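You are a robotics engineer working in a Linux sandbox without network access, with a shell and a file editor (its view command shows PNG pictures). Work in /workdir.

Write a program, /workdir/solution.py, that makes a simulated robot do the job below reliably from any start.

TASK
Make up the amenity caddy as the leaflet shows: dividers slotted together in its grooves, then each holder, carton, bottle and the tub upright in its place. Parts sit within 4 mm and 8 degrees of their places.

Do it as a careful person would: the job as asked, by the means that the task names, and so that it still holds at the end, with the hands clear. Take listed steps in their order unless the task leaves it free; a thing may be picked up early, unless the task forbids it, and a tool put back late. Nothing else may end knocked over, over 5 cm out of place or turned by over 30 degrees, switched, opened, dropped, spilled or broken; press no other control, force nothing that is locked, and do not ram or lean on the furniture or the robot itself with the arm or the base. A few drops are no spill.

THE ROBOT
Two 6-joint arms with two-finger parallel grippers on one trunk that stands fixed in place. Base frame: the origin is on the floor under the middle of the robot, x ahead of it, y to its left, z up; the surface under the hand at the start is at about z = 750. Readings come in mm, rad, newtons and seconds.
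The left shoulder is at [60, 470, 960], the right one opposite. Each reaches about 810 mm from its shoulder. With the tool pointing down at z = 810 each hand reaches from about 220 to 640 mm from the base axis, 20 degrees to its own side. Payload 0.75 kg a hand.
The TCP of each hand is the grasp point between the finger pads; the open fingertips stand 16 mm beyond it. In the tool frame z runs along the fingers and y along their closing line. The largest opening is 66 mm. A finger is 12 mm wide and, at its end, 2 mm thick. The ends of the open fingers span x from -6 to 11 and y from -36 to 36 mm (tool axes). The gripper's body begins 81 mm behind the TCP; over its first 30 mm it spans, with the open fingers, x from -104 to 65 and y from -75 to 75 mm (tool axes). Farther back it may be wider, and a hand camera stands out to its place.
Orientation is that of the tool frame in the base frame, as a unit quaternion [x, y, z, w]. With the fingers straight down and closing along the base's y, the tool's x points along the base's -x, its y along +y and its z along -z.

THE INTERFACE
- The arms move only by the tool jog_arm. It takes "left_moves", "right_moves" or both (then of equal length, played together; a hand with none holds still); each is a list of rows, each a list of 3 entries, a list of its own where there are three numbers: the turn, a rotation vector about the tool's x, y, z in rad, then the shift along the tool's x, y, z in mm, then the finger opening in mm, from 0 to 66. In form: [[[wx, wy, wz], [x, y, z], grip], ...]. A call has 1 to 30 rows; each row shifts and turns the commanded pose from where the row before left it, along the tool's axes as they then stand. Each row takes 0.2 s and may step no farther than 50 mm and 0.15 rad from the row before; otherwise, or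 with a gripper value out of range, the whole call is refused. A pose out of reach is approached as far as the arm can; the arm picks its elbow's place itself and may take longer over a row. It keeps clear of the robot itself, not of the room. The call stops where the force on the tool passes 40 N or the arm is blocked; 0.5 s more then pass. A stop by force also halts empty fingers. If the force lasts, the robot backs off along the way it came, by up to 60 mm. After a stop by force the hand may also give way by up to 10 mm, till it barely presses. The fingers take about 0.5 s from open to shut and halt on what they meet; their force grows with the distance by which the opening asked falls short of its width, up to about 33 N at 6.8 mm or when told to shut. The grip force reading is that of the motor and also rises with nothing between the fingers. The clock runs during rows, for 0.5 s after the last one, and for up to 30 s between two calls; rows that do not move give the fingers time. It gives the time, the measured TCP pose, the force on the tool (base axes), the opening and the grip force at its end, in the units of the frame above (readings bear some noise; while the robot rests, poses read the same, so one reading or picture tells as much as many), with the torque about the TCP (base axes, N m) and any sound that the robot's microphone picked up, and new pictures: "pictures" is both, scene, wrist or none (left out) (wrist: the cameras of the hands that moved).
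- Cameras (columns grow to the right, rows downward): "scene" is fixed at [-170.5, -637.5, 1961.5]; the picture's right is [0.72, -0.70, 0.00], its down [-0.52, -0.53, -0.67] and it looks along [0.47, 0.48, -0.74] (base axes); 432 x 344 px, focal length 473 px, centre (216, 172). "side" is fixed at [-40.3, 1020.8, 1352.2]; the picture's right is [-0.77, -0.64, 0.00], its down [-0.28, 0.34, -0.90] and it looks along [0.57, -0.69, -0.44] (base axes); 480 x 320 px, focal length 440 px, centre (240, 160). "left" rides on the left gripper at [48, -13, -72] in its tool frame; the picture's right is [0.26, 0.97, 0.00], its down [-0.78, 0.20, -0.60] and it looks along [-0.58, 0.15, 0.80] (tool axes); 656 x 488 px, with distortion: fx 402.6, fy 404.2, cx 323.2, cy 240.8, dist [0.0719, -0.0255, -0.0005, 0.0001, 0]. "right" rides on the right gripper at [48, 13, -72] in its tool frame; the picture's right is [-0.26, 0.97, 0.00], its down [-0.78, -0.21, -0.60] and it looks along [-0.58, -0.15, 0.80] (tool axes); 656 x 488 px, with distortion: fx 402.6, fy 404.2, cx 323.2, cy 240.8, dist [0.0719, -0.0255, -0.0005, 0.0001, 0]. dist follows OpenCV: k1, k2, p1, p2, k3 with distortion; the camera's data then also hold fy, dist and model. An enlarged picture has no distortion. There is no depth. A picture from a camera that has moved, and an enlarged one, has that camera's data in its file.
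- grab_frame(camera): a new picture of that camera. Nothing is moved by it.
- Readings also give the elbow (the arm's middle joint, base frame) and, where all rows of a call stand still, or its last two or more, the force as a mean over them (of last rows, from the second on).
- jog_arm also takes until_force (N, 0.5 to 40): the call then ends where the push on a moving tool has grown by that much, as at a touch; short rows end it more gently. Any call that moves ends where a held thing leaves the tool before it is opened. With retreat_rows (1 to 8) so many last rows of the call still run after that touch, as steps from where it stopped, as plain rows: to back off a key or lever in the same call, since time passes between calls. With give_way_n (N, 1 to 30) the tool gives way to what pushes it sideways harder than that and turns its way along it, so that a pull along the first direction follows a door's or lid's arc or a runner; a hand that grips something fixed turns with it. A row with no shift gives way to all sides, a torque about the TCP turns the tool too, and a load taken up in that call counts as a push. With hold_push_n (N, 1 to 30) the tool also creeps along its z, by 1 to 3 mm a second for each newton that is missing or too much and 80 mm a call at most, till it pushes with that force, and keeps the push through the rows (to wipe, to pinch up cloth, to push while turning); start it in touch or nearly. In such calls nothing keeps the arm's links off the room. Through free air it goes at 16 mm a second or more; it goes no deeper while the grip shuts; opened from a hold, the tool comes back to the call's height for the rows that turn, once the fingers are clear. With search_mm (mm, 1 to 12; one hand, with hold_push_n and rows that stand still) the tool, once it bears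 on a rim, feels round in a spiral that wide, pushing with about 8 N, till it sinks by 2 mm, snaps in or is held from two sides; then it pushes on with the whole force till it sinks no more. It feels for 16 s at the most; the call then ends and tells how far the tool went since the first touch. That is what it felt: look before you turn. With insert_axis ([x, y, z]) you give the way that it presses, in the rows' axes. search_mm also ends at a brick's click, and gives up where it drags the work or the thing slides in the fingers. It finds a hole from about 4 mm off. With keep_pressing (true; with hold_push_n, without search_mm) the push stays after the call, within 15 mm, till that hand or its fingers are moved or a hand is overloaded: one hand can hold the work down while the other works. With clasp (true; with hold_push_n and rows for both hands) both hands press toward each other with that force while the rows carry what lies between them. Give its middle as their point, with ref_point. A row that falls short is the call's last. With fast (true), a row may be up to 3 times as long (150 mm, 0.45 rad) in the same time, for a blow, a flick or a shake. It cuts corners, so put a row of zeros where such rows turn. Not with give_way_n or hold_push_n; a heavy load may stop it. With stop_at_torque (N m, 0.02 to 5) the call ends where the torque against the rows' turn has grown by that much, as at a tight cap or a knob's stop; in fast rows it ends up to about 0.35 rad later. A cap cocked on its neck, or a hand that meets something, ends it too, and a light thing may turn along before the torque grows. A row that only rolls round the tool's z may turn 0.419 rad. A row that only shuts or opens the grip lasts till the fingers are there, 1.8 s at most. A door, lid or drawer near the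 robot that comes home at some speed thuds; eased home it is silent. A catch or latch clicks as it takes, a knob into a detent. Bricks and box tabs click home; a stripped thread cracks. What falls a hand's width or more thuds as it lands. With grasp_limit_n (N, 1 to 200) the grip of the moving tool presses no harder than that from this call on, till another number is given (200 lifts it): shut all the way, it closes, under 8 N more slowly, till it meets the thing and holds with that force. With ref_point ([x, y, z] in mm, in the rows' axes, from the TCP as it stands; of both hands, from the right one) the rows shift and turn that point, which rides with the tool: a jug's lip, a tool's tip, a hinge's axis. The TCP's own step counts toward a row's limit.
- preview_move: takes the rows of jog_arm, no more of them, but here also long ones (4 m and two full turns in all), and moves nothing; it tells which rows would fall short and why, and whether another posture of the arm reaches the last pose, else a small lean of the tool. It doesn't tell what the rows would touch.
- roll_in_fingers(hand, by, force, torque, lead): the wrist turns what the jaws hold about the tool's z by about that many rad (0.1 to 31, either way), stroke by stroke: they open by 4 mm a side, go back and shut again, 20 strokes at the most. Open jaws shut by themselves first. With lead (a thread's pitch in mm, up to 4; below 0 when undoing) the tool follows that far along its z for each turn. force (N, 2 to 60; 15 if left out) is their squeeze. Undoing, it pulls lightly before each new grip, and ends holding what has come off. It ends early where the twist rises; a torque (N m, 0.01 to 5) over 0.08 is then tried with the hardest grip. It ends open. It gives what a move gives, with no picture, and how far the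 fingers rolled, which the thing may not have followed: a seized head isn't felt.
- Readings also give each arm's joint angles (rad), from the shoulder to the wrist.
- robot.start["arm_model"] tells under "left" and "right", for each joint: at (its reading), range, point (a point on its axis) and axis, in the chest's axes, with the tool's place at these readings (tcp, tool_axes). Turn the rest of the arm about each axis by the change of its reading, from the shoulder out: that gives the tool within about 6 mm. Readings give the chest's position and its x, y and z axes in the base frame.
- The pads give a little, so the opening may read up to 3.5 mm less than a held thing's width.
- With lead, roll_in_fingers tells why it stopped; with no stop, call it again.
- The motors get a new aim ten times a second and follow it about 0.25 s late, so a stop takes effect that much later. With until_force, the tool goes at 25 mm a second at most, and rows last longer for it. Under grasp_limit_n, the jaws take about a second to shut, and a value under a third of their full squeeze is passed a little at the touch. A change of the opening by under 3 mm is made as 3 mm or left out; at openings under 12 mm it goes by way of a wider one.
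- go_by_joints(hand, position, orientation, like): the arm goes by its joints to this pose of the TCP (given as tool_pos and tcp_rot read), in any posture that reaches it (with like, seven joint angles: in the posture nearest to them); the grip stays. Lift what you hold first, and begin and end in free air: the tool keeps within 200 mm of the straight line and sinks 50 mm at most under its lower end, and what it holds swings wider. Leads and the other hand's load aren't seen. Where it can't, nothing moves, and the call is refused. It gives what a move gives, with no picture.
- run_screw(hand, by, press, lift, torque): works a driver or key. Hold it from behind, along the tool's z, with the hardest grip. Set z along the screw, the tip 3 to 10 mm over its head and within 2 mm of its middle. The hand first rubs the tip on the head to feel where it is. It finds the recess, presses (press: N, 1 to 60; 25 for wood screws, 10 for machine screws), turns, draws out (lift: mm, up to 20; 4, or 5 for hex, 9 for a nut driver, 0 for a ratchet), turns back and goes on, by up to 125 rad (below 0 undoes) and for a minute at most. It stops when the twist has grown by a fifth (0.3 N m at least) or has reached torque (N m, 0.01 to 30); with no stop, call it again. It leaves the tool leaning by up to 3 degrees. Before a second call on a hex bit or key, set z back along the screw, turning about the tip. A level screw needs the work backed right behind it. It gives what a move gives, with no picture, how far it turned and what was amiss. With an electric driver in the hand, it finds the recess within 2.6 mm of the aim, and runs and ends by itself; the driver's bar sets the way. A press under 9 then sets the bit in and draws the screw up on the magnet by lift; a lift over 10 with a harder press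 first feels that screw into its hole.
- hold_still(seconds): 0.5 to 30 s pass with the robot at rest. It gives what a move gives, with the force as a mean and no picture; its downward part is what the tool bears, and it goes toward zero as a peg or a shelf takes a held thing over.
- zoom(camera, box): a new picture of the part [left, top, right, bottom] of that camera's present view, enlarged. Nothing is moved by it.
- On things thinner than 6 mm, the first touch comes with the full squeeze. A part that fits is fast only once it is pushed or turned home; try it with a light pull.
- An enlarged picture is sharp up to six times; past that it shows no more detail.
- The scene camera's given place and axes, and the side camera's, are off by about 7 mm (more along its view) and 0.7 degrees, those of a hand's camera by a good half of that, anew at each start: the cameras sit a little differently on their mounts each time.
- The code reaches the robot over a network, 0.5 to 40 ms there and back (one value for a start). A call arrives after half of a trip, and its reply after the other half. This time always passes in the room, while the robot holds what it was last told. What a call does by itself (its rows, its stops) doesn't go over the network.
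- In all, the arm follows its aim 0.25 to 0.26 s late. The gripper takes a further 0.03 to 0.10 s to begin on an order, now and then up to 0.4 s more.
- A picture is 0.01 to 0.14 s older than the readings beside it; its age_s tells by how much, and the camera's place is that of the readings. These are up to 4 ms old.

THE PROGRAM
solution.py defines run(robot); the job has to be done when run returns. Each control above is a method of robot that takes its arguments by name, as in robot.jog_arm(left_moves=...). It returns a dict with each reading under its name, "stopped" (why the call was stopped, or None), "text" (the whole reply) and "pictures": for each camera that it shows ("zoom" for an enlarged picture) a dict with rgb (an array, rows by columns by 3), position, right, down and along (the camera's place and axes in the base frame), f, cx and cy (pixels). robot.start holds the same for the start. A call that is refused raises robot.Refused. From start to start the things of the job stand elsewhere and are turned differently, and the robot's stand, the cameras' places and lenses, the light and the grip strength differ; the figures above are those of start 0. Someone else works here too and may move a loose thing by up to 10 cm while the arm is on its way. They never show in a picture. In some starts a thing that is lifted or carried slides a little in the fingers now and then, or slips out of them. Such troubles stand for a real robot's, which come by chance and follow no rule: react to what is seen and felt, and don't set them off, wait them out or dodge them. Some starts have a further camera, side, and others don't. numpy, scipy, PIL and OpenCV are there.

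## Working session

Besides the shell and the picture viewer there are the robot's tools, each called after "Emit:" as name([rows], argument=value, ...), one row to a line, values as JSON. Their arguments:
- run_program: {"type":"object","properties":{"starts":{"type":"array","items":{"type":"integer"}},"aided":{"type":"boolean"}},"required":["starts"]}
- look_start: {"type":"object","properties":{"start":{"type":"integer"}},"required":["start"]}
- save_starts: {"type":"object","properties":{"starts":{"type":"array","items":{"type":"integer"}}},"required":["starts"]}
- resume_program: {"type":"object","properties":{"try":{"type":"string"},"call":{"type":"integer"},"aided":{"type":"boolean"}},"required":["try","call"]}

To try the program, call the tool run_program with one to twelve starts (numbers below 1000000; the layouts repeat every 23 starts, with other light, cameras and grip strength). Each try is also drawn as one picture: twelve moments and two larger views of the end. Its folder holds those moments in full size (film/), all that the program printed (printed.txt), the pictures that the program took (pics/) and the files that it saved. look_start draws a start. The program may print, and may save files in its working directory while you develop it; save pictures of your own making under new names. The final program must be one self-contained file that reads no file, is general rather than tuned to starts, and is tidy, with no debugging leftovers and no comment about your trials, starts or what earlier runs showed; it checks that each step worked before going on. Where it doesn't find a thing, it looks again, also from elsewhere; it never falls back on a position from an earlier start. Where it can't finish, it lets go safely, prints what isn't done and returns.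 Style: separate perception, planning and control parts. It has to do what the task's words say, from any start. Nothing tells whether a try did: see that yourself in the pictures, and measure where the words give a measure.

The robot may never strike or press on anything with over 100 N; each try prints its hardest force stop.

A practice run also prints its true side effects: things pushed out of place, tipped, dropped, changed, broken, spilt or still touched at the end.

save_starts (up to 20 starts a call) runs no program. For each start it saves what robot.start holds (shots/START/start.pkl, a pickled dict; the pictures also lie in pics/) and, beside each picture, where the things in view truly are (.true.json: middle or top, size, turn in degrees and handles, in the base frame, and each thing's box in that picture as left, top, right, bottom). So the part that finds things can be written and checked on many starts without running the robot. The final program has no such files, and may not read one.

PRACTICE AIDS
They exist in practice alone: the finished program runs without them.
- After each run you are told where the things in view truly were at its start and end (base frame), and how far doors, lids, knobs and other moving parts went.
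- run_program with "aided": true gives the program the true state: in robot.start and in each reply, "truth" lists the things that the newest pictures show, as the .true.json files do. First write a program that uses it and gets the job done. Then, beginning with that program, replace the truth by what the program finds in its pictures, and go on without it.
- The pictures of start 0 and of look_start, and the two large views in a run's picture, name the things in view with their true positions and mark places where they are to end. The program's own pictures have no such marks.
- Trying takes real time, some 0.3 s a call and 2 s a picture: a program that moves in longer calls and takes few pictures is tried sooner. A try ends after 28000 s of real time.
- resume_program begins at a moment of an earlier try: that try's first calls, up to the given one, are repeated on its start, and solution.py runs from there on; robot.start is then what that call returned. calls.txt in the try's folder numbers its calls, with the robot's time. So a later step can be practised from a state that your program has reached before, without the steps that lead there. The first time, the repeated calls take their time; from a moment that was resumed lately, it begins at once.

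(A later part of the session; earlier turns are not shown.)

View /workdir/tmp/a.jpg

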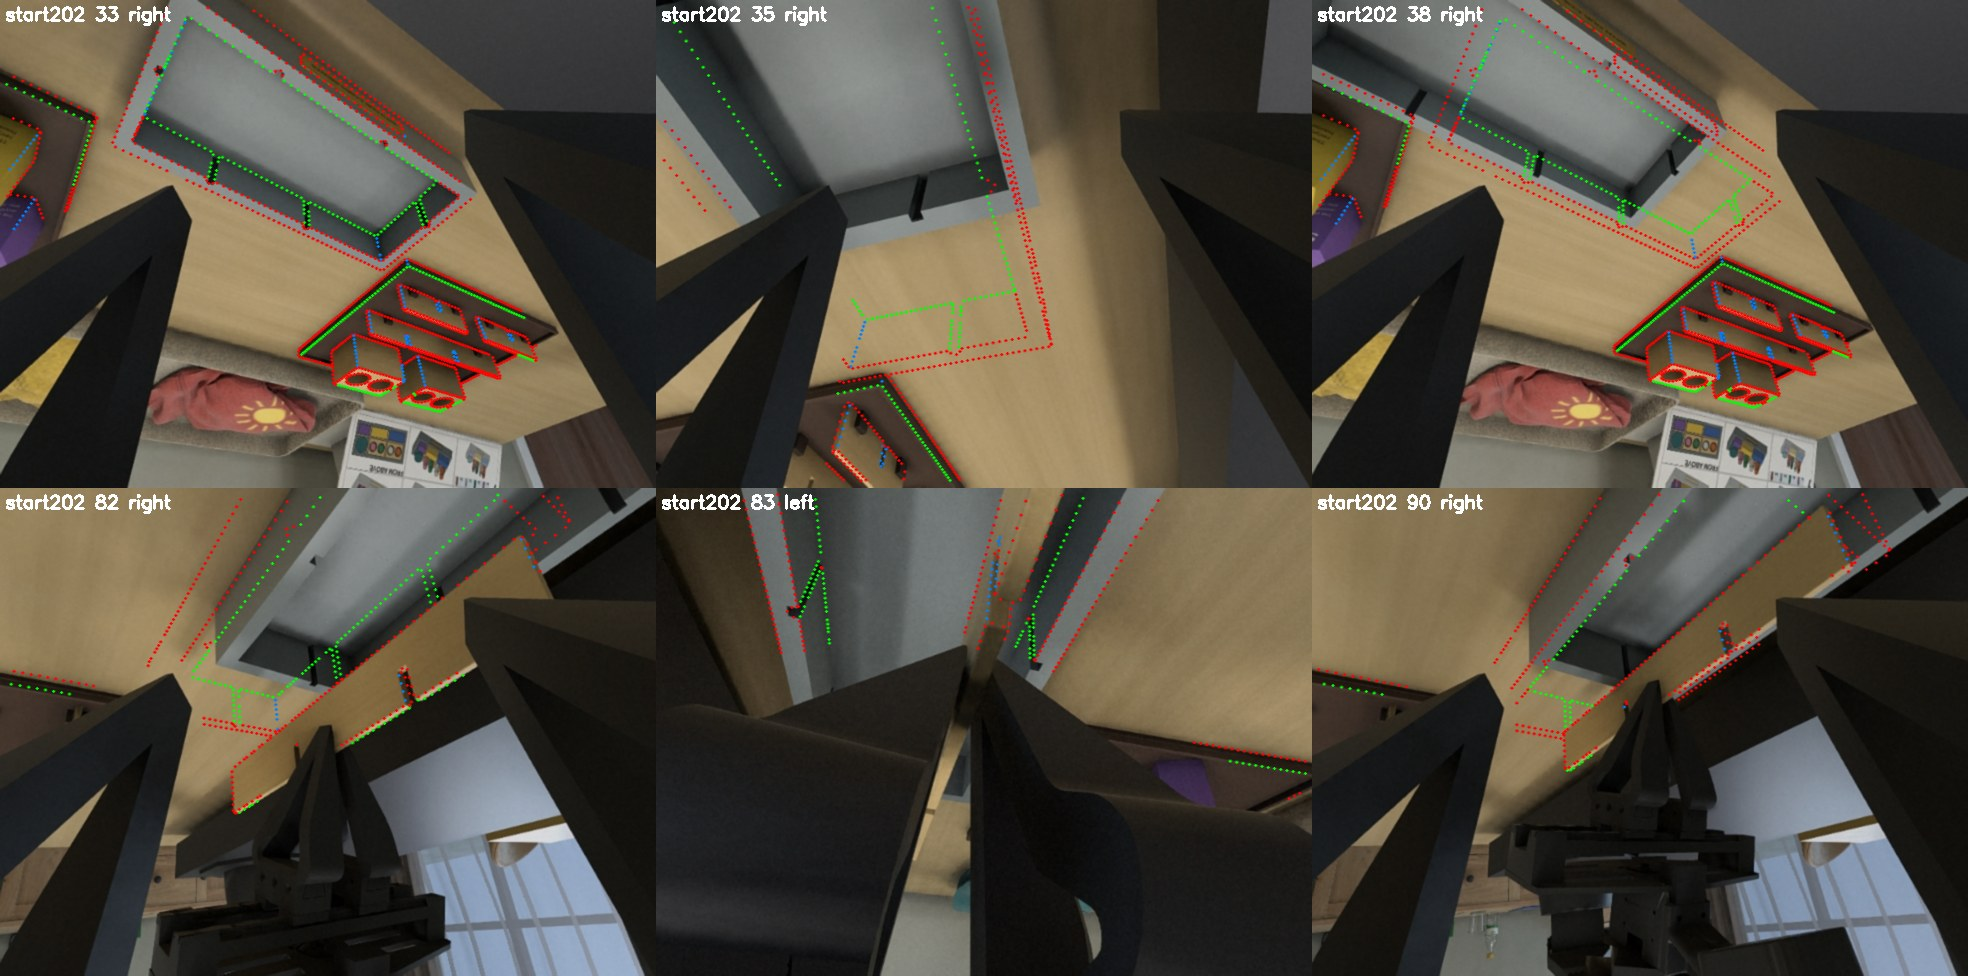

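```bash
cd /workdir && dev/seg.sh 036_start203 370 391 170 | head -40; grep -n 'rel seshdi' runs/036_start203/log.txt | cut -c1-150 | awk 'NR%2==0' | head -40; sed -n '/^def plan_drawing_near/,$p' src/e_planning.py | head -62
```

```text
[370] look r caddy+74/225 seshdi+59/38 lodi+67/27 fishdi+83/19
[371] look l seshdi+90/26~3 lodi+88/144
[371] rel seshdi caddy+seshdi [-0.3 -0.4 0.8] tilt [-0.7 -0.2] yaw 0.29 sd [0.41, 0.35, 0.33] h 0.6..1.0
[371] ## release
[372] grip l 14 -> 13.9 0.1
[373] mv l [297.8 -47.7 842.8] miss [-0.8 1.9 -1.3] [0.3 0.2 -0.3] F [0.6 0.4 -5.2] 
[374] look r caddy+80/257 seshdi+79/54 lodi+83/55 fishdi+91/29~4
[375] look l caddy+78/52 seshdi+78/53 totr+88/40 lodi+88/100 fishdi+90/28 shca+78/27~2 soap+96/23~2
[375] rel seshdi caddy+seshdi [0.6 0. 0.3] tilt [-0. -0.4] yaw 0.02 sd [0.29, 0.27, 0.19] h 0.0..0.6
[375] ## install first holder
[375] ## fetch first holder
[375] ## inspect [569.3 343.3] 410
[376] mv r [330. -330. 980.] miss [1.1 2.4 0.5] [1. -0.2 0. ] F [2.7 1.3 1.7] 
[377] mv l [399.2 301.6 1052.5] miss [-5.2 -0.4 2.4] [-1. -0.5 -0.2] F [-0.3 0.1 -2.4] 
[378] look l fitr+98/202~6 fiho+92/49 seho+97/114
[378] ## inspect [569.2 343.5] 410
[379] mv l [397.5 377.6 1052.5] miss [-5.4 -1.4 2.8] [-1.2 -0.7 -0.1] F [-1. -0.9 -2.1] 
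[380] look l fitr+98/97~4 fiho+86/28 seho+97/113
[380] ## inspect [569.3 343.5] 410
[381] mv l [428.1 447. 1052.5] miss [-7.4 -1.6 2.8] [-1.3 -0.6 -0. ] F [0.4 -1.4 -0.9] 
[382] look l fitr+88/113~4 fiho+92/41 seho+97/119 condi+98/43~4
[382] ## inspect [569.3 343.4] 410
[383] mv l [399.2 301.8 1052.5] miss [-4.6 -1.1 2.8] [-0.9 -0.5 -0.2] F [0.8 0.3 -0.3] 
[384] look l fitr+98/188~5 fiho+87/37 seho+95/74
[384] ## inspect [569.2 343.5] 410
[385] mv l [397.5 377.6 1052.5] miss [-6. -2.9 4.6] [-1.2 -0.8 -0.1] F [2.4 -0.5 1.3] 
[386] look l fitr+98/99~3 fiho+100/66 seho+90/59
[386] ## inspect [569.3 343.5] 410
[387] mv l [428.1 447. 1052.5] miss [-5.8 -1.4 2.9] [-1.3 -0.8 0. ] F [-3.2 -1.4 -3.6] 
[388] look l fitr+87/110~4 fiho+99/96 seho+92/57 condi+99/40~3
[388] ## inspect [569.4 343.6] 410
[389] mv l [399.3 301.9 1052.5] miss [-5.4 -0.8 3.1] [-1. -0.5 -0.4] F [1.6 -0.9 2.2] 
[390] look l fitr+98/188~5 fiho+97/90 seho+87/27
[390] ## let_go
[391] mv l [330. 330. 980.] miss [-3.8 -1.2 4.2] [-1.2 -0.8 -0.2] F [5.3 -3.4 2.4] 
252:[173 259s]   rel seshdi caddy+seshdi [-2.9  1.3 41.9] tilt [0.7 2.5] yaw 0.66 sd [0.33, 0.29, 0.35] h 39.7..44.2
264:[182 273s]   rel seshdi caddy+seshdi [10.9  0.3 30.4] tilt [ 0.2 -0.7] yaw 0.04 sd [0.53, 0.36, 0.52] h 29.8..31.1
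276:[192 286s]   rel seshdi caddy+seshdi [10.1  0.4 25.7] tilt [ 0.2 -1.4] yaw 0.88 sd [0.53, 0.43, 0.57] h 24.4..27.0
286:[202 302s]   rel seshdi caddy+seshdi [ 9.5  0.4 23. ] tilt [-0.3 -1. ] yaw 0.78 sd [0.57, 0.43, 0.58] h 22.0..23.9
297:[212 315s]   rel seshdi caddy+seshdi [10.1  0.4 18.1] tilt [-0.7 -0.6] yaw 0.20 sd [0.49, 0.3, 0.45] h 17.5..18.7
307:[222 331s]   rel seshdi caddy+seshdi [10.5  0.4 18. ] tilt [-0.3 -0.9] yaw 0.47 sd [0.52, 0.4, 0.54] h 17.1..18.8
323:[233 350s]   rel seshdi caddy+seshdi [-9.   0.5 57.4] tilt [-0.4  0.8] yaw 1.02 sd [0.6, 0.66, 0.62] h 56.7..58.1
334:[241 360s]   rel seshdi caddy+seshdi [ 1.1 -0.5 33.3] tilt [-0.5  0.1] yaw 0.23 sd [0.33, 0.62, 0.49] h 33.2..33.4
347:[251 371s]   rel seshdi caddy+seshdi [ 0.5  2.4 31. ] tilt [0.6 0.1] yaw 0.19 sd [0.29, 0.6, 0.46] h 30.8..31.1
357:[261 387s]   rel seshdi caddy+seshdi [ 2.1 -1.  31.7] tilt [-0.7 -0.7] yaw -0.28 sd [0.32, 0.6, 0.47] h 31.0..32.3
371:[269 396s]   rel seshdi caddy+seshdi [ 4.6 -0.6 41.3] tilt [0.1 0.4] yaw -0.09 sd [0.68, 0.37, 0.61] h 41.0..41.6
385:[280 413s]   rel seshdi caddy+seshdi [ 6.4 -4.2 31.3] tilt [-0.3 -0.4] yaw 0.65 sd [0.74, 0.5, 0.81] h 30.9..31.7
398:[291 429s]   rel seshdi caddy+seshdi [ 2.1  0.7 30.5] tilt [-0.2 -0.3] yaw 0.36 sd [0.78, 0.56, 0.81] h 30.2..30.8
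409:[300 439s]   rel seshdi caddy+seshdi [ 2.6 -0.6 30. ] tilt [-0.6 -0.1] yaw 0.13 sd [0.72, 0.53, 0.76] h 29.8..30.1
419:[310 455s]   rel seshdi caddy+seshdi [ 1.6  0.4 26.5] tilt [-0.3  4.6] yaw 0.57 sd [0.73, 0.5, 0.72] h 22.3..30.6
450:[334 506s]   rel seshdi caddy+seshdi [ 7.   2.4 44.9] tilt [ 1.4 -6.2] yaw 0.99 sd [0.64, 0.49, 1.01] h 39.2..50.5
461:[342 516s]   rel seshdi caddy+seshdi [ 5.6 -1.6 33.2] tilt [ 0.2 -2.2] yaw -0.30 sd [0.38, 0.41, 0.57] h 31.3..35.1
474:[352 527s]   rel seshdi caddy+seshdi [ 0.3  0.8 23.9] tilt [-0.4 -0.3] yaw -0.51 sd [0.22, 0.16, 0.25] h 23.6..24.1
484:[361 537s]   rel seshdi caddy+seshdi [ 0.3  0.1 11.3] tilt [-0.1  0.4] yaw 0.24 sd [0.34, 0.19, 0.28] h 10.9..11.7
495:[371 549s]   rel seshdi caddy+seshdi [-0.3 -0.4  0.8] tilt [-0.7 -0.2] yaw 0.29 sd [0.41, 0.35, 0.33] h 0.6..1.0
def plan_drawing_near(belief):
    """The caddy's next stop on its way out in front of the trays, and then in between the arms."""
    x, y = belief.pose('caddy')[:2, 3]
    beside = [tray for tray in TRAYS if belief.knows(tray) and abs(y) > 35 and y * belief.pose(tray)[1, 3] < 0]
    fronts = [carry(belief.pose(tray), THINGS[tray][0].corners)[:, 0].min() for tray in beside]
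    near = np.clip(min([x] + [front - CADDY_SIZE[1] / 2 - 10 for front in fronts]), 290, 310)
    return next_stop(belief, [(near, y, 8), (near, 0, 35)])


def plan_pushing_back(belief, home):
    """The caddy's next stop, a short way off, on its way sideways into its lane between the trays and then home."""
    x, y = belief.pose('caddy')[:2, 3]
    aside = [(x, np.clip(home[1], y - SHOVE, y + SHOVE), 20)] if x < 340 else []
    return next_stop(belief, aside + [(min(home[0] - 8, x + SHOVE), home[1], 22)])


def plan_haul(belief, goal):
    """A grasp on the wall that leads when the empty caddy is dragged to a goal. None if there is none."""
    pose, room = belief.pose('caddy'), Room(belief.bodies(but=['caddy']))
    way = (goal[:3, 3] - pose[:3, 3]) @ pose[:3, :3]
    axis, depth, opening = np.abs(way[:2]).argmax(), 22, 32
    tips = np.eye(3)[axis] * np.sign(way[axis]) * (CADDY_SIZE[axis] - CADDY_WALL) / 2 + Z * (CADDY_SIZE[2] - depth)
    best, best_cost = None, np.inf
    for hand, turn, lean in itertools.product(HANDS, (0, np.pi), LEANS):
        hold = pinch(tips, turn + np.pi / 2 * (axis == 0), lean)
        tools = [shifted(place @ hold, Z * z) for place in (pose, goal) for z in (0, 70)]
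        cost = (lean / 0.45) ** 2 + max(strain(hand, belief.as_read(hand, tool), opening) for tool in tools)
        if cost < best_cost and min(room.clearance(tool, opening) for tool in tools) > 5:
            best, best_cost = Grasp(hand, hold, CADDY_WALL, depth, opening), cost
    return best


def plan_shove(belief, goal):
    """A hand, and its tool's pose in the caddy's frame with the open fingertips just short of the trailing wall."""
    pose, room = belief.pose('caddy'), Room(belief.bodies(but=['caddy']))
    way = (goal[:3, 3] - pose[:3, 3]) @ pose[:3, :3]
    axis = np.abs(way[:2]).argmax()
    ahead = np.eye(3)[axis] * np.sign(way[axis])
    best, best_cost = None, np.inf
    for hand, lean in itertools.product(HANDS, np.array([-4, 0, 4, 8, 12, 16, 20, 30, 40]) * DEG):
        reach, depth = 5 + 14 * np.tan(max(21 * DEG - lean, 0)), 14
        tips = Z * (CADDY_SIZE[2] - depth) - ahead * (CADDY_SIZE[axis] / 2 + reach)
        hold = pinch(tips, np.arctan2(ahead[1], ahead[0]), lean)
        tools = [shifted(pose @ hold, pose[:3, :3] @ ahead * -STAND_OFF), goal @ hold]
        clearance = room.clearance(tools[0], WIDEST)
        cost = ((lean - 20 * DEG) / 0.3) ** 2 + max(12 - clearance, 0) + max(
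            strain(hand, belief.as_read(hand, shifted(tool, Z * z))) for tool in tools for z in (0, 50))
        if cost < best_cost and clearance > 0:
            best, best_cost = (hand, hold), cost
    return best


def route(belief, hand, goal):
    """Tool poses that lead straight up, across above everything and straight down to a goal."""
    start, load = belief.pose(hand), belief.load(hand)
    corners = gripper_shape(round(WIDEST)).corners
    width = 70.0
    if load:
        held = carry(belief.poses[load], THINGS[load][0].corners)
        corners, width = np.r_[corners, held], max(width, np.linalg.norm(held[:, :2], axis=1).max() + 25)
    level = Room(belief.bodies(but=[load])).height_along(start[:3, 3], goal[:3, 3], width) + 25
    return [shifted(tool, Z * max(level - carry(tool, corners)[:, 2].min(), 0)) for tool in (start, goal)] + [goal]
```

```bash
cd /workdir && wc -l src/*.py && cat src/g_job.py
```

```text
   157 src/a_head.py
   233 src/b_models.py
   390 src/c_vision.py
   311 src/d_belief.py
   442 src/e_planning.py
   200 src/f_control.py
   485 src/g_job.py
  2218 total


# ======================================================================================
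# The job
# ======================================================================================

SEARCH_ORDER = sorted(THINGS, key=lambda name: (name in DIVIDERS, name not in PARTS))
SWEEP = [np.array([x, y]) for x in (500.0, 300.0) for y in np.arange(-480.0, 481, 160)]


class Stuck(Exception):
    """The job can't go on."""


class Lookout:
    """Finding things with the hands' cameras, and keeping track of those that get moved."""

    def __init__(self, rig):
        self.rig, self.belief = rig, rig.belief
        self.last_seen, self.stood_at, self.handled = {}, {}, set()

    def inspect(self, spot, distance, wanted=(), turn=0.0, hands=None):
        """Look at a spot from above, and search the picture for wanted and lost things. Gives the look's verdicts."""
        rig, belief = self.rig, self.belief
        for hand in hands or sorted(HANDS, key=lambda hand: -SIDES[hand] * spot[1]):
            if not belief.load(hand):
                rig.rest(other_hand(hand))
                tool = plan_overview(belief, hand, np.array([*spot[:2], TABLE + 30]), distance, turn * SIDES[hand])
                if tool is not None:
                    break
        else:
            return {}
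        rig.arms[hand].grip = WIDEST
        rig.travel(hand, tool)
        seen = rig.look(hand)
        if seen.get(DIVIDERS[0]) and belief.mistook_dividers(rig.views[hand]):
            seen.update(dict.fromkeys(DIVIDERS, False))
        for name in belief.loose():
            if seen.get(name) is False:
                self.lose(name)
            elif seen.get(name) and name in belief.facing:
                belief.reconsider(rig.views[hand], hand, name)
        self.search(hand, wanted)
        return seen

    def search(self, hand, wanted):
        """Search a hand's last picture. The short dividers wait for the long one, whose halves look like them."""
        belief = self.belief
        for name in SEARCH_ORDER:
            if name not in belief.poses and (name in wanted or name in self.last_seen):
                found = belief.search(self.rig.views[hand], hand, name, may_have_fallen=name in self.handled)
                if name == DIVIDERS[0] and not found:
                    break
        self.last_seen.update({name: belief.pose(name)[:2, 3] for name in belief.loose()})

    def lose(self, name):
        self.last_seen[name] = self.belief.pose(name)[:2, 3]
        if self.belief.stands(name) or name not in self.stood_at:
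            self.stood_at[name] = self.last_seen[name]
        self.belief.forget(name)

    def find(self, names, guess):
        """Look until a second picture has confirmed each of these things: about a guess first, then all over.

        Only a tray can be done without.
        """
        belief, confirmed, doubts = self.belief, set(), Counter()
        spots = [None] * 4 + sorted(SWEEP, key=lambda spot: np.linalg.norm(spot - guess))
        for turn in itertools.cycle(np.array([0, -25, 20, -50]) * DEG):
            confirmed &= set(belief.known())
            fresh = [name for name in names if belief.knows(name) and name not in confirmed and doubts[name] < 3]
            missing = [name for name in names if not belief.knows(name)]
            if fresh:
                doubts.update(fresh)
                spot, distance = np.mean([self.last_seen[name] for name in fresh], axis=0), 450
            elif missing and spots:
                spot, distance = spots.pop(0), 500
                if spot is None:
                    spot = np.mean([self.last_seen[name] for name in names if name in self.last_seen] or [guess], 0)
            else:
                break
            seen = self.inspect(spot, distance, names, turn)
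            confirmed |= {name for name in seen if seen[name]}
        if set(missing) - set(TRAYS):
            raise Stuck('did not find the ' + ', '.join(missing))
        for name in missing:
            self.last_seen.pop(name, None)

    def find_lost(self):
        while lost := [name for name in SEARCH_ORDER if name in self.last_seen and name not in self.belief.poses]:
            self.find(lost[:1], self.last_seen[lost[0]])

    def look_over(self, name, distance=410, turn=-25 * DEG, hands=None):
        """Look at a thing's place from afar, then find whatever has gone. Gives the look's verdicts."""
        seen = self.inspect(self.belief.pose(name)[:2, 3], distance, (), turn, hands)
        self.find_lost()
        return seen

    def study(self, name):
        """Look at a toppled part from several sides, which tells its top from its foot and how it leans."""
        hand, looks = 'left' if self.last_seen[name][1] > 0 else 'right', []
        for turn in np.array([-90, 40, -20]) * DEG:
            self.look_over(name, 300, turn, [hand])
            looks.append((self.rig.views[hand], self.belief.surroundings(name)))
        if name in DIVIDERS:
            self.belief.retilt(looks, name)
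            self.belief.observe(self.rig.views[hand], hand, name)
        elif name in PLAIN and name in self.stood_at:
            self.belief.point_away(name, self.stood_at[name])

    def survey(self):
        """Find the trays with their parts, and the caddy; each hand sees the caddy, so that both agree on it."""
        self.rig.move({hand: [RESTS[hand]] for hand in HANDS})
        for hand, tray in zip(HANDS, TRAYS):
            stock = [name for name in PARTS if TRAY_OF[name] == tray]
            self.find(stock + [tray], np.array([500, 40 + 290 * SIDES[hand]]))
            between = np.mean([self.last_seen[name] for name in stock], axis=0) - (0, 290 * SIDES[hand])
            self.inspect(self.last_seen.get('caddy', between), 410, ['caddy'], -30 * DEG, [hand])
        self.last_seen.setdefault('caddy', between)
        self.find_lost()

    def missing_from_caddy(self, names):
        """Look into the caddy from several sides. Gives those of these parts that the pictures show to be gone."""
        suspects, denials = set(names), Counter()
        for turn, hand in itertools.product(np.array([-40, 10]) * DEG, HANDS):
            seen = self.look_over('caddy', 330, turn, [hand]) if suspects else {}
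            suspects -= {name for name in seen if seen[name]}
            denials.update(name for name in seen if seen[name] is False)
        return [name for name in names if name in suspects and denials[name] > 1]


class Job:
    """The steps of the job, each checked before the next."""

    def __init__(self, robot):
        self.rig = Rig(robot)
        self.belief, self.lookout = self.rig.belief, Lookout(self.rig)
        self.grasps = {}

    def take_hold(self, name, grasp, wary=False, least=GOOD_FIT):
        """Close a hand on a thing, after looking at it on the way down. True if the fingers have it.

        least is how well it has to fit a picture. A wary hand also stays away if a thing nearby isn't where it was.
        """
        rig, belief, hand = self.rig, self.belief, grasp.hand
        closing = (belief.pose(name) @ grasp.hold)[:3, 1]
        up = unit(Z - closing[2] * closing)

        def over(height):
            return shifted(belief.pose(name) @ grasp.hold, up * height)

        def look():
            seen = rig.look(hand, [name])
            return {**seen, name: seen[name] or belief.observe(rig.views[hand], hand, name, least)}

        def in_order(seen):
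            strays = [other for other in belief.loose() if seen.get(other) is False
                      and np.linalg.norm((belief.pose(other) - over(0))[:2, 3]) < 150]
            return not (wary and strays) and fits_in(belief, hand, over(0), grasp.width, name, grasp.margin)

        back = -over(0)[:3, 2] if over(0)[2, 0] < 0 else up
        rig.arms[hand].grip = WIDEST
        rig.travel(hand, shifted(over(grasp.depth + 10), 40 * back))
        first = look()
        if first[name] is False or not in_order(first):
            return False
        rig.arms[hand].grip = grasp.opening
        rig.move({hand: [over(grasp.depth + 8)]}, 2 * GENTLE)
        second = look()[name]
        if second is False or not (first[name] or second) or not in_order({}):
            return False
        self.lookout.handled |= {name} & set(PARTS)
        rig.settle(hand, over(grasp.depth + 6), 1.5)
        if rig.held_up(hand, over(grasp.depth + 6)):
            return False
        rig.move({hand: [over(0)]}, GENTLE, free=False)
        if np.linalg.norm(rig.miss(hand, over(0))) > 7:
            return False
        rig.settle(hand, over(0), 1.5, 2)
        held = inverse(belief.pose(hand)) @ belief.pose(name)
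        if not max(grasp.width - 6, 1.4) < rig.grip(hand, 0, SQUEEZES.get(THINGS[name][0], 200)) < grasp.width + 2:
            rig.grip(hand, grasp.opening)
            return False
        if name in PARTS:
            belief.put(name, shifted(inverse(grasp.hold), (held - inverse(grasp.hold))[:3, 3] * (1, 0, 1)), SLID, hand)
            belief.loosen(name, belief.play(name))
            self.grasps[hand] = grasp
        return True

    def put_down(self, hand):
        """Stand a held part on the bare table. One that has swivelled too far rights itself as it touches."""
        rig, belief, name, grasp = self.rig, self.belief, self.belief.load(hand), self.grasps[hand]
        rig.rest(other_hand(hand))
        for hold in (inverse(belief.poses[name]), grasp.hold):
            place = plan_parking(belief, hand, name, hold, grasp.width)
            if place is not None:
                break
        else:
            raise Stuck('no room to put down the ' + name)
        rig.travel(hand, shifted(place @ hold, 25 * Z))
        rig.move({hand: [shifted(place @ hold, -4 * Z)]}, GENTLE / 2, free=False)
        rig.relax(hand)
        belief.put(name, place, STANDING)
        rig.grip(hand, grasp.opening)
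        rig.rise(hand, grasp.depth + 40, GENTLE)

    def caddy_follows(self, hand, hold):
        """Take the caddy to have moved along with a hand."""
        pose = self.belief.pose(hand) @ inverse(hold)
        self.belief.put('caddy', upright((*pose[:2, 3], TABLE), yaw_of(pose)), STANDING)

    def draw_caddy_near(self):
        """Drag the empty caddy by its leading wall to where both arms reach all of it, as far as there is a way."""
        rig, belief = self.rig, self.belief
        for _ in range(8):
            goal = plan_drawing_near(belief)
            grasp = goal is not None and plan_haul(belief, goal)
            if not grasp:
                return
            rig.rest(other_hand(grasp.hand))
            if self.take_hold('caddy', grasp):
                rig.drag(grasp.hand, goal @ grasp.hold)
                self.caddy_follows(grasp.hand, grasp.hold)
                rig.grip(grasp.hand, grasp.opening)
            rig.rise(grasp.hand, 50)
            self.lookout.look_over('caddy', 330, -50 * DEG, [grasp.hand])

    def shove(self, goal, hand, hold):
        """Slide the full caddy to a goal with the open fingertips. True if a picture then shows where it is."""
        rig, belief = self.rig, self.belief
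        way = unit((goal - belief.pose('caddy'))[:3, 3])

        def ready():
            return shifted(belief.pose('caddy') @ hold, -STAND_OFF * way)

        if np.linalg.norm(rig.miss(hand, ready())) > 30:
            rig.rest(other_hand(hand))
            rig.arms[hand].grip = WIDEST
            rig.travel(hand, shifted(ready(), 50 * Z))
            if not rig.look(hand, ['caddy'])['caddy']:
                return False
            rig.settle(hand, shifted(ready(), 25 * Z), 2)
        rig.move({hand: [ready()]}, GENTLE)
        rig.drag(hand, goal @ hold)
        self.caddy_follows(hand, hold)
        rig.move({hand: [ready()]}, GENTLE)
        return rig.look(hand, ['caddy'])['caddy']

    def push_caddy_back(self, home):
        for _ in range(10):
            goal = plan_pushing_back(self.belief, home)
            way = goal is not None and plan_shove(self.belief, goal)
            if not way:
                break
            if not self.shove(goal, *way):
                self.lookout.look_over('caddy')
        if np.linalg.norm(self.belief.pose('caddy')[:2, 3] - home) > 45:
            raise Stuck('no way to slide the caddy back to where it stood')

    def hand_over(self, name, lift):
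        """Have the other hand take a lifted part by its top. Gives its grasp, or lays the part back and gives None."""
        rig, belief, giver = self.rig, self.belief, lift.hand
        start = belief.pose(giver)
        rig.rest(other_hand(giver))
        rig.travel(giver, plan_meeting(belief, giver, name, lift.hold)[0])
        for _ in range(3):
            belief.loosen(name, belief.play(name))
            rig.look(giver, [name])
            grasp = plan_grasp(belief, name, 3)
            if grasp is None:
                continue
            if self.take_hold(name, grasp):
                rig.grip(giver, lift.opening)
                rig.move({giver: [belief.pose(giver) @ frame(place=-100 * Z)]}, 2 * GENTLE)
                rig.rest(giver)
                return grasp
            rig.rise(grasp.hand, 60)
        rig.rest(other_hand(giver))
        rig.travel(giver, start)
        rig.move({giver: [shifted(start, -22 * Z)]}, GENTLE, free=False)
        self.lookout.lose(name)
        rig.grip(giver, lift.opening)
        return None

    def fetch(self, name):
        """Pick a part up by its top; a toppled one is lifted by its side and handed over. Gives the grasp."""
        belief, lifts = self.belief, []
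        for attempt in range(7):
            self.lookout.find_lost()
            if not belief.stands(name):
                self.lookout.study(name)
            lift = None if belief.stands(name) else plan_lift(belief, name, lifts)
            lifts += [lift] if lift else []
            grasp = lift or plan_grasp(belief, name, 4.5 if attempt < 2 else 2.5)
            if grasp and self.take_hold(name, grasp, wary=attempt == 0, least=max(GOOD_FIT - attempt / 10, 0.3)):
                self.rig.rise(grasp.hand, 25, GENTLE)
                grasp = self.hand_over(name, lift) if lift else grasp
                if grasp:
                    return grasp
                continue
            if grasp:
                self.rig.rise(grasp.hand, 50)
            self.lookout.look_over(name, turn=-25 * DEG * (attempt % 3))
        raise Stuck('could not pick up the ' + name)

    def install(self, name):
        """Bring a part to its place, starting over where it slips away or doesn't go in."""
        for _ in range(5):
            try:
                grasp = self.fetch(name)
                if Insertion(self.rig, self.lookout, name, grasp).run():
                    return
                if self.belief.load(grasp.hand):
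                    self.put_down(grasp.hand)
            except Slipped:
                self.lookout.lose(name)
        raise Stuck('could not seat the ' + name)

    def fill(self):
        """Put the parts in in the leaflet's order, look them over, and bring back any that has left."""
        for name in PLACES:
            self.install(name)
        for name in self.lookout.missing_from_caddy(list(PLACES)):
            self.lookout.lose(name)
            self.install(name)

    def let_go(self):
        """Stand down whatever is held, and take the hands away."""
        for hand in HANDS:
            if name := self.belief.load(hand):
                with contextlib.suppress(Slipped, Stuck):
                    self.put_down(hand)
                if self.belief.load(hand):
                    self.belief.forget(name)
        self.rig.rest(*HANDS)


class Insertion:
    """Setting one held part into its place, under the eyes of both hands.

    The part swivels between the pads at the slightest catch, so only pictures can tell that it is in.
    """

    def __init__(self, rig, lookout, name, grasp):
        self.rig, self.belief, self.lookout = rig, rig.belief, lookout
        self.name, self.grasp, self.hand = name, grasp, grasp.hand
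        self.parent, self.shape = PLACES[name][0], THINGS[name][0]
        self.mouth = THINGS[self.parent][0].size[2] - PLACES[name][1][2, 3]
        self.setting, self.viewpoints = None, []

    def plan(self):
        """Choose how to set the part in as it is now held. False if there is no way."""
        belief = self.belief
        cost, self.setting = plan_setting(belief, self.hand, self.name, inverse(belief.poses[self.name]),
                                          self.grasp.width, Room(belief.bodies(but=[self.name])), spare=0.4)
        return np.isfinite(cost)

    def above(self, height):
        """The part's pose at a height above its seat."""
        return self.belief.pose(self.parent) @ shifted(self.setting.seat, Z * height)

    def tool(self, height):
        return self.above(height) @ inverse(self.belief.poses[self.name])

    def heights(self):
        """How high the points of the part's foot are above its seat."""
        return carry(inverse(self.above(0)) @ self.belief.pose(self.name), self.shape.foot)[:, 2]

    def watch(self, touched=False):
        """Look with both cameras. Gives those of the part, its parent and the caddy that either of them confirms."""
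        wanted = list(dict.fromkeys(['caddy', self.parent, self.name]))
        for name in wanted if touched else ():
            self.belief.loosen(name, self.belief.play(name) / (1 if name == self.name else 30))
        looks = [self.rig.look(hand, wanted) for hand in (other_hand(self.hand), self.hand)]
        return {name for name in wanted if any(seen[name] for seen in looks)}

    def approach(self):
        """Bring the part over its place. True once the cameras have seen both as expected."""
        rig, belief, hand, watcher = self.rig, self.belief, self.hand, other_hand(self.hand)
        for _ in range(4):
            if not self.plan():
                return False
            viewpoint = plan_watch(belief, rig.views, hand, self.name, self.above(self.mouth + 4), self.viewpoints)
            if viewpoint is not None:
                self.viewpoints.append(viewpoint)
                rig.travel(watcher, viewpoint)
            planned = self.tool(self.mouth)
            rig.travel(hand, planned, steps=2)
            seen = self.watch()
            if 'caddy' not in seen:
                self.lookout.look_over('caddy')
                continue
            if self.name in DIVIDERS:
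                belief.reconsider(rig.views[watcher], watcher, self.name)
            if self.name not in seen:
                belief.observe(rig.views[watcher], watcher, self.name, 0.7, 8)
            elif np.linalg.norm(twist_between(planned, self.tool(self.mouth)) * (100, 100, 100, 1, 1, 1)) < 35:
                rig.move({hand: [self.tool(self.heights().mean()), self.tool(self.mouth + 5)]}, 1.5 * GENTLE)
                self.watch()
                return True
        return False

    def workable(self):
        """Whether the arm can still put the part in as it has swivelled."""
        return fits_in(self.belief, self.hand, self.tool(self.setting.short + 3), self.grasp.width, self.name, -1)

    def enter(self):
        """Get the whole foot past the rim."""
        rig, hand, mouth = self.rig, self.hand, self.mouth
        for attempt in range(6):
            if not self.workable():
                break
            rig.settle(hand, self.tool(mouth + 2.5), 1.0, 2)
            rig.stir(hand, self.tool(mouth - 6), 1.2 + 0.3 * min(attempt, 4))
            if self.name in self.watch(touched=True) and self.heights().max() < mouth - 2.5:
                return True
            rig.rise(hand, mouth + 3 - self.heights().min(), GENTLE)
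        return False

    def sink(self, height):
        """Go down in short steps, stirring where the part hangs or is hidden. True if it gets down to that height."""
        rig, hand, aim = self.rig, self.hand, height - 3 * (height == self.setting.short)
        for attempt in range(5):
            before = np.inf
            while height + 1.2 < self.heights().mean() < before - 3:
                before = self.heights().mean()
                rig.move({hand: [self.tool(max(before - 8, aim))]}, GENTLE / 2, free=False)
            rig.relax(hand)
            seen = self.name in self.watch(touched=True)
            if self.heights().max() < height + 3 and (seen or attempt > 0):
                return True
            if self.heights().max() > self.mouth - 2 or not self.workable():
                break
            rig.stir(hand, self.tool(self.heights().mean() - 4), 1.6 + 0.3 * attempt)
        return False

    def lower(self):
        """A divider jams easily, so it is looked at on the way down too."""
        stages = [height for height in (21, 11) if self.name in DIVIDERS and height > self.setting.short + 4]
        return all(map(self.sink, stages + [self.setting.short]))

    def release(self):
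        """Let go and look. True if the part sits in its place."""
        rig, belief, name, fall = self.rig, self.belief, self.name, self.heights().min()
        left_at = inverse(belief.pose(self.parent)) @ shifted(belief.pose(name), -Z * fall)
        belief.put(name, left_at, spread(2 * DEG, (1, 1, 1 + abs(fall) / 2)), self.parent)
        rig.grip(self.hand, max(self.setting.opening, 14))
        rig.rise(self.hand, self.grasp.depth + 30)
        if name not in self.watch() and self.lookout.missing_from_caddy([name]):
            self.lookout.lose(name)
            return False
        if self.heights().max() > 3.5:
            return False
        belief.seat(name, *PLACES[name])
        return True

    def run(self):
        """True if the part sits in its place; otherwise it may still be in the hand."""
        try:
            for _ in range(3):
                if not self.approach():
                    break
                if self.enter() and self.lower():
                    return self.release()
                self.rig.rise(self.hand, self.mouth + 10 - self.heights().min(), GENTLE)
                self.belief.loosen(self.name, self.belief.play(self.name))
        except Slipped:
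            if np.linalg.norm((self.belief.pose(self.name) - self.above(0))[:2, 3]) > 8:
                raise
            return self.release()
        return False


def run(robot):
    job = Job(robot)
    try:
        job.lookout.survey()
        home = job.lookout.last_seen['caddy']
        job.draw_caddy_near()
        job.fill()
        job.push_caddy_back(home)
    except (Stuck, robot.Refused) as trouble:
        missing = [name for name in PLACES if name not in job.belief.seated]
        print(f'Not done: {trouble}. Parts not in their places:', ', '.join(missing) or 'none')
    job.let_go()
```

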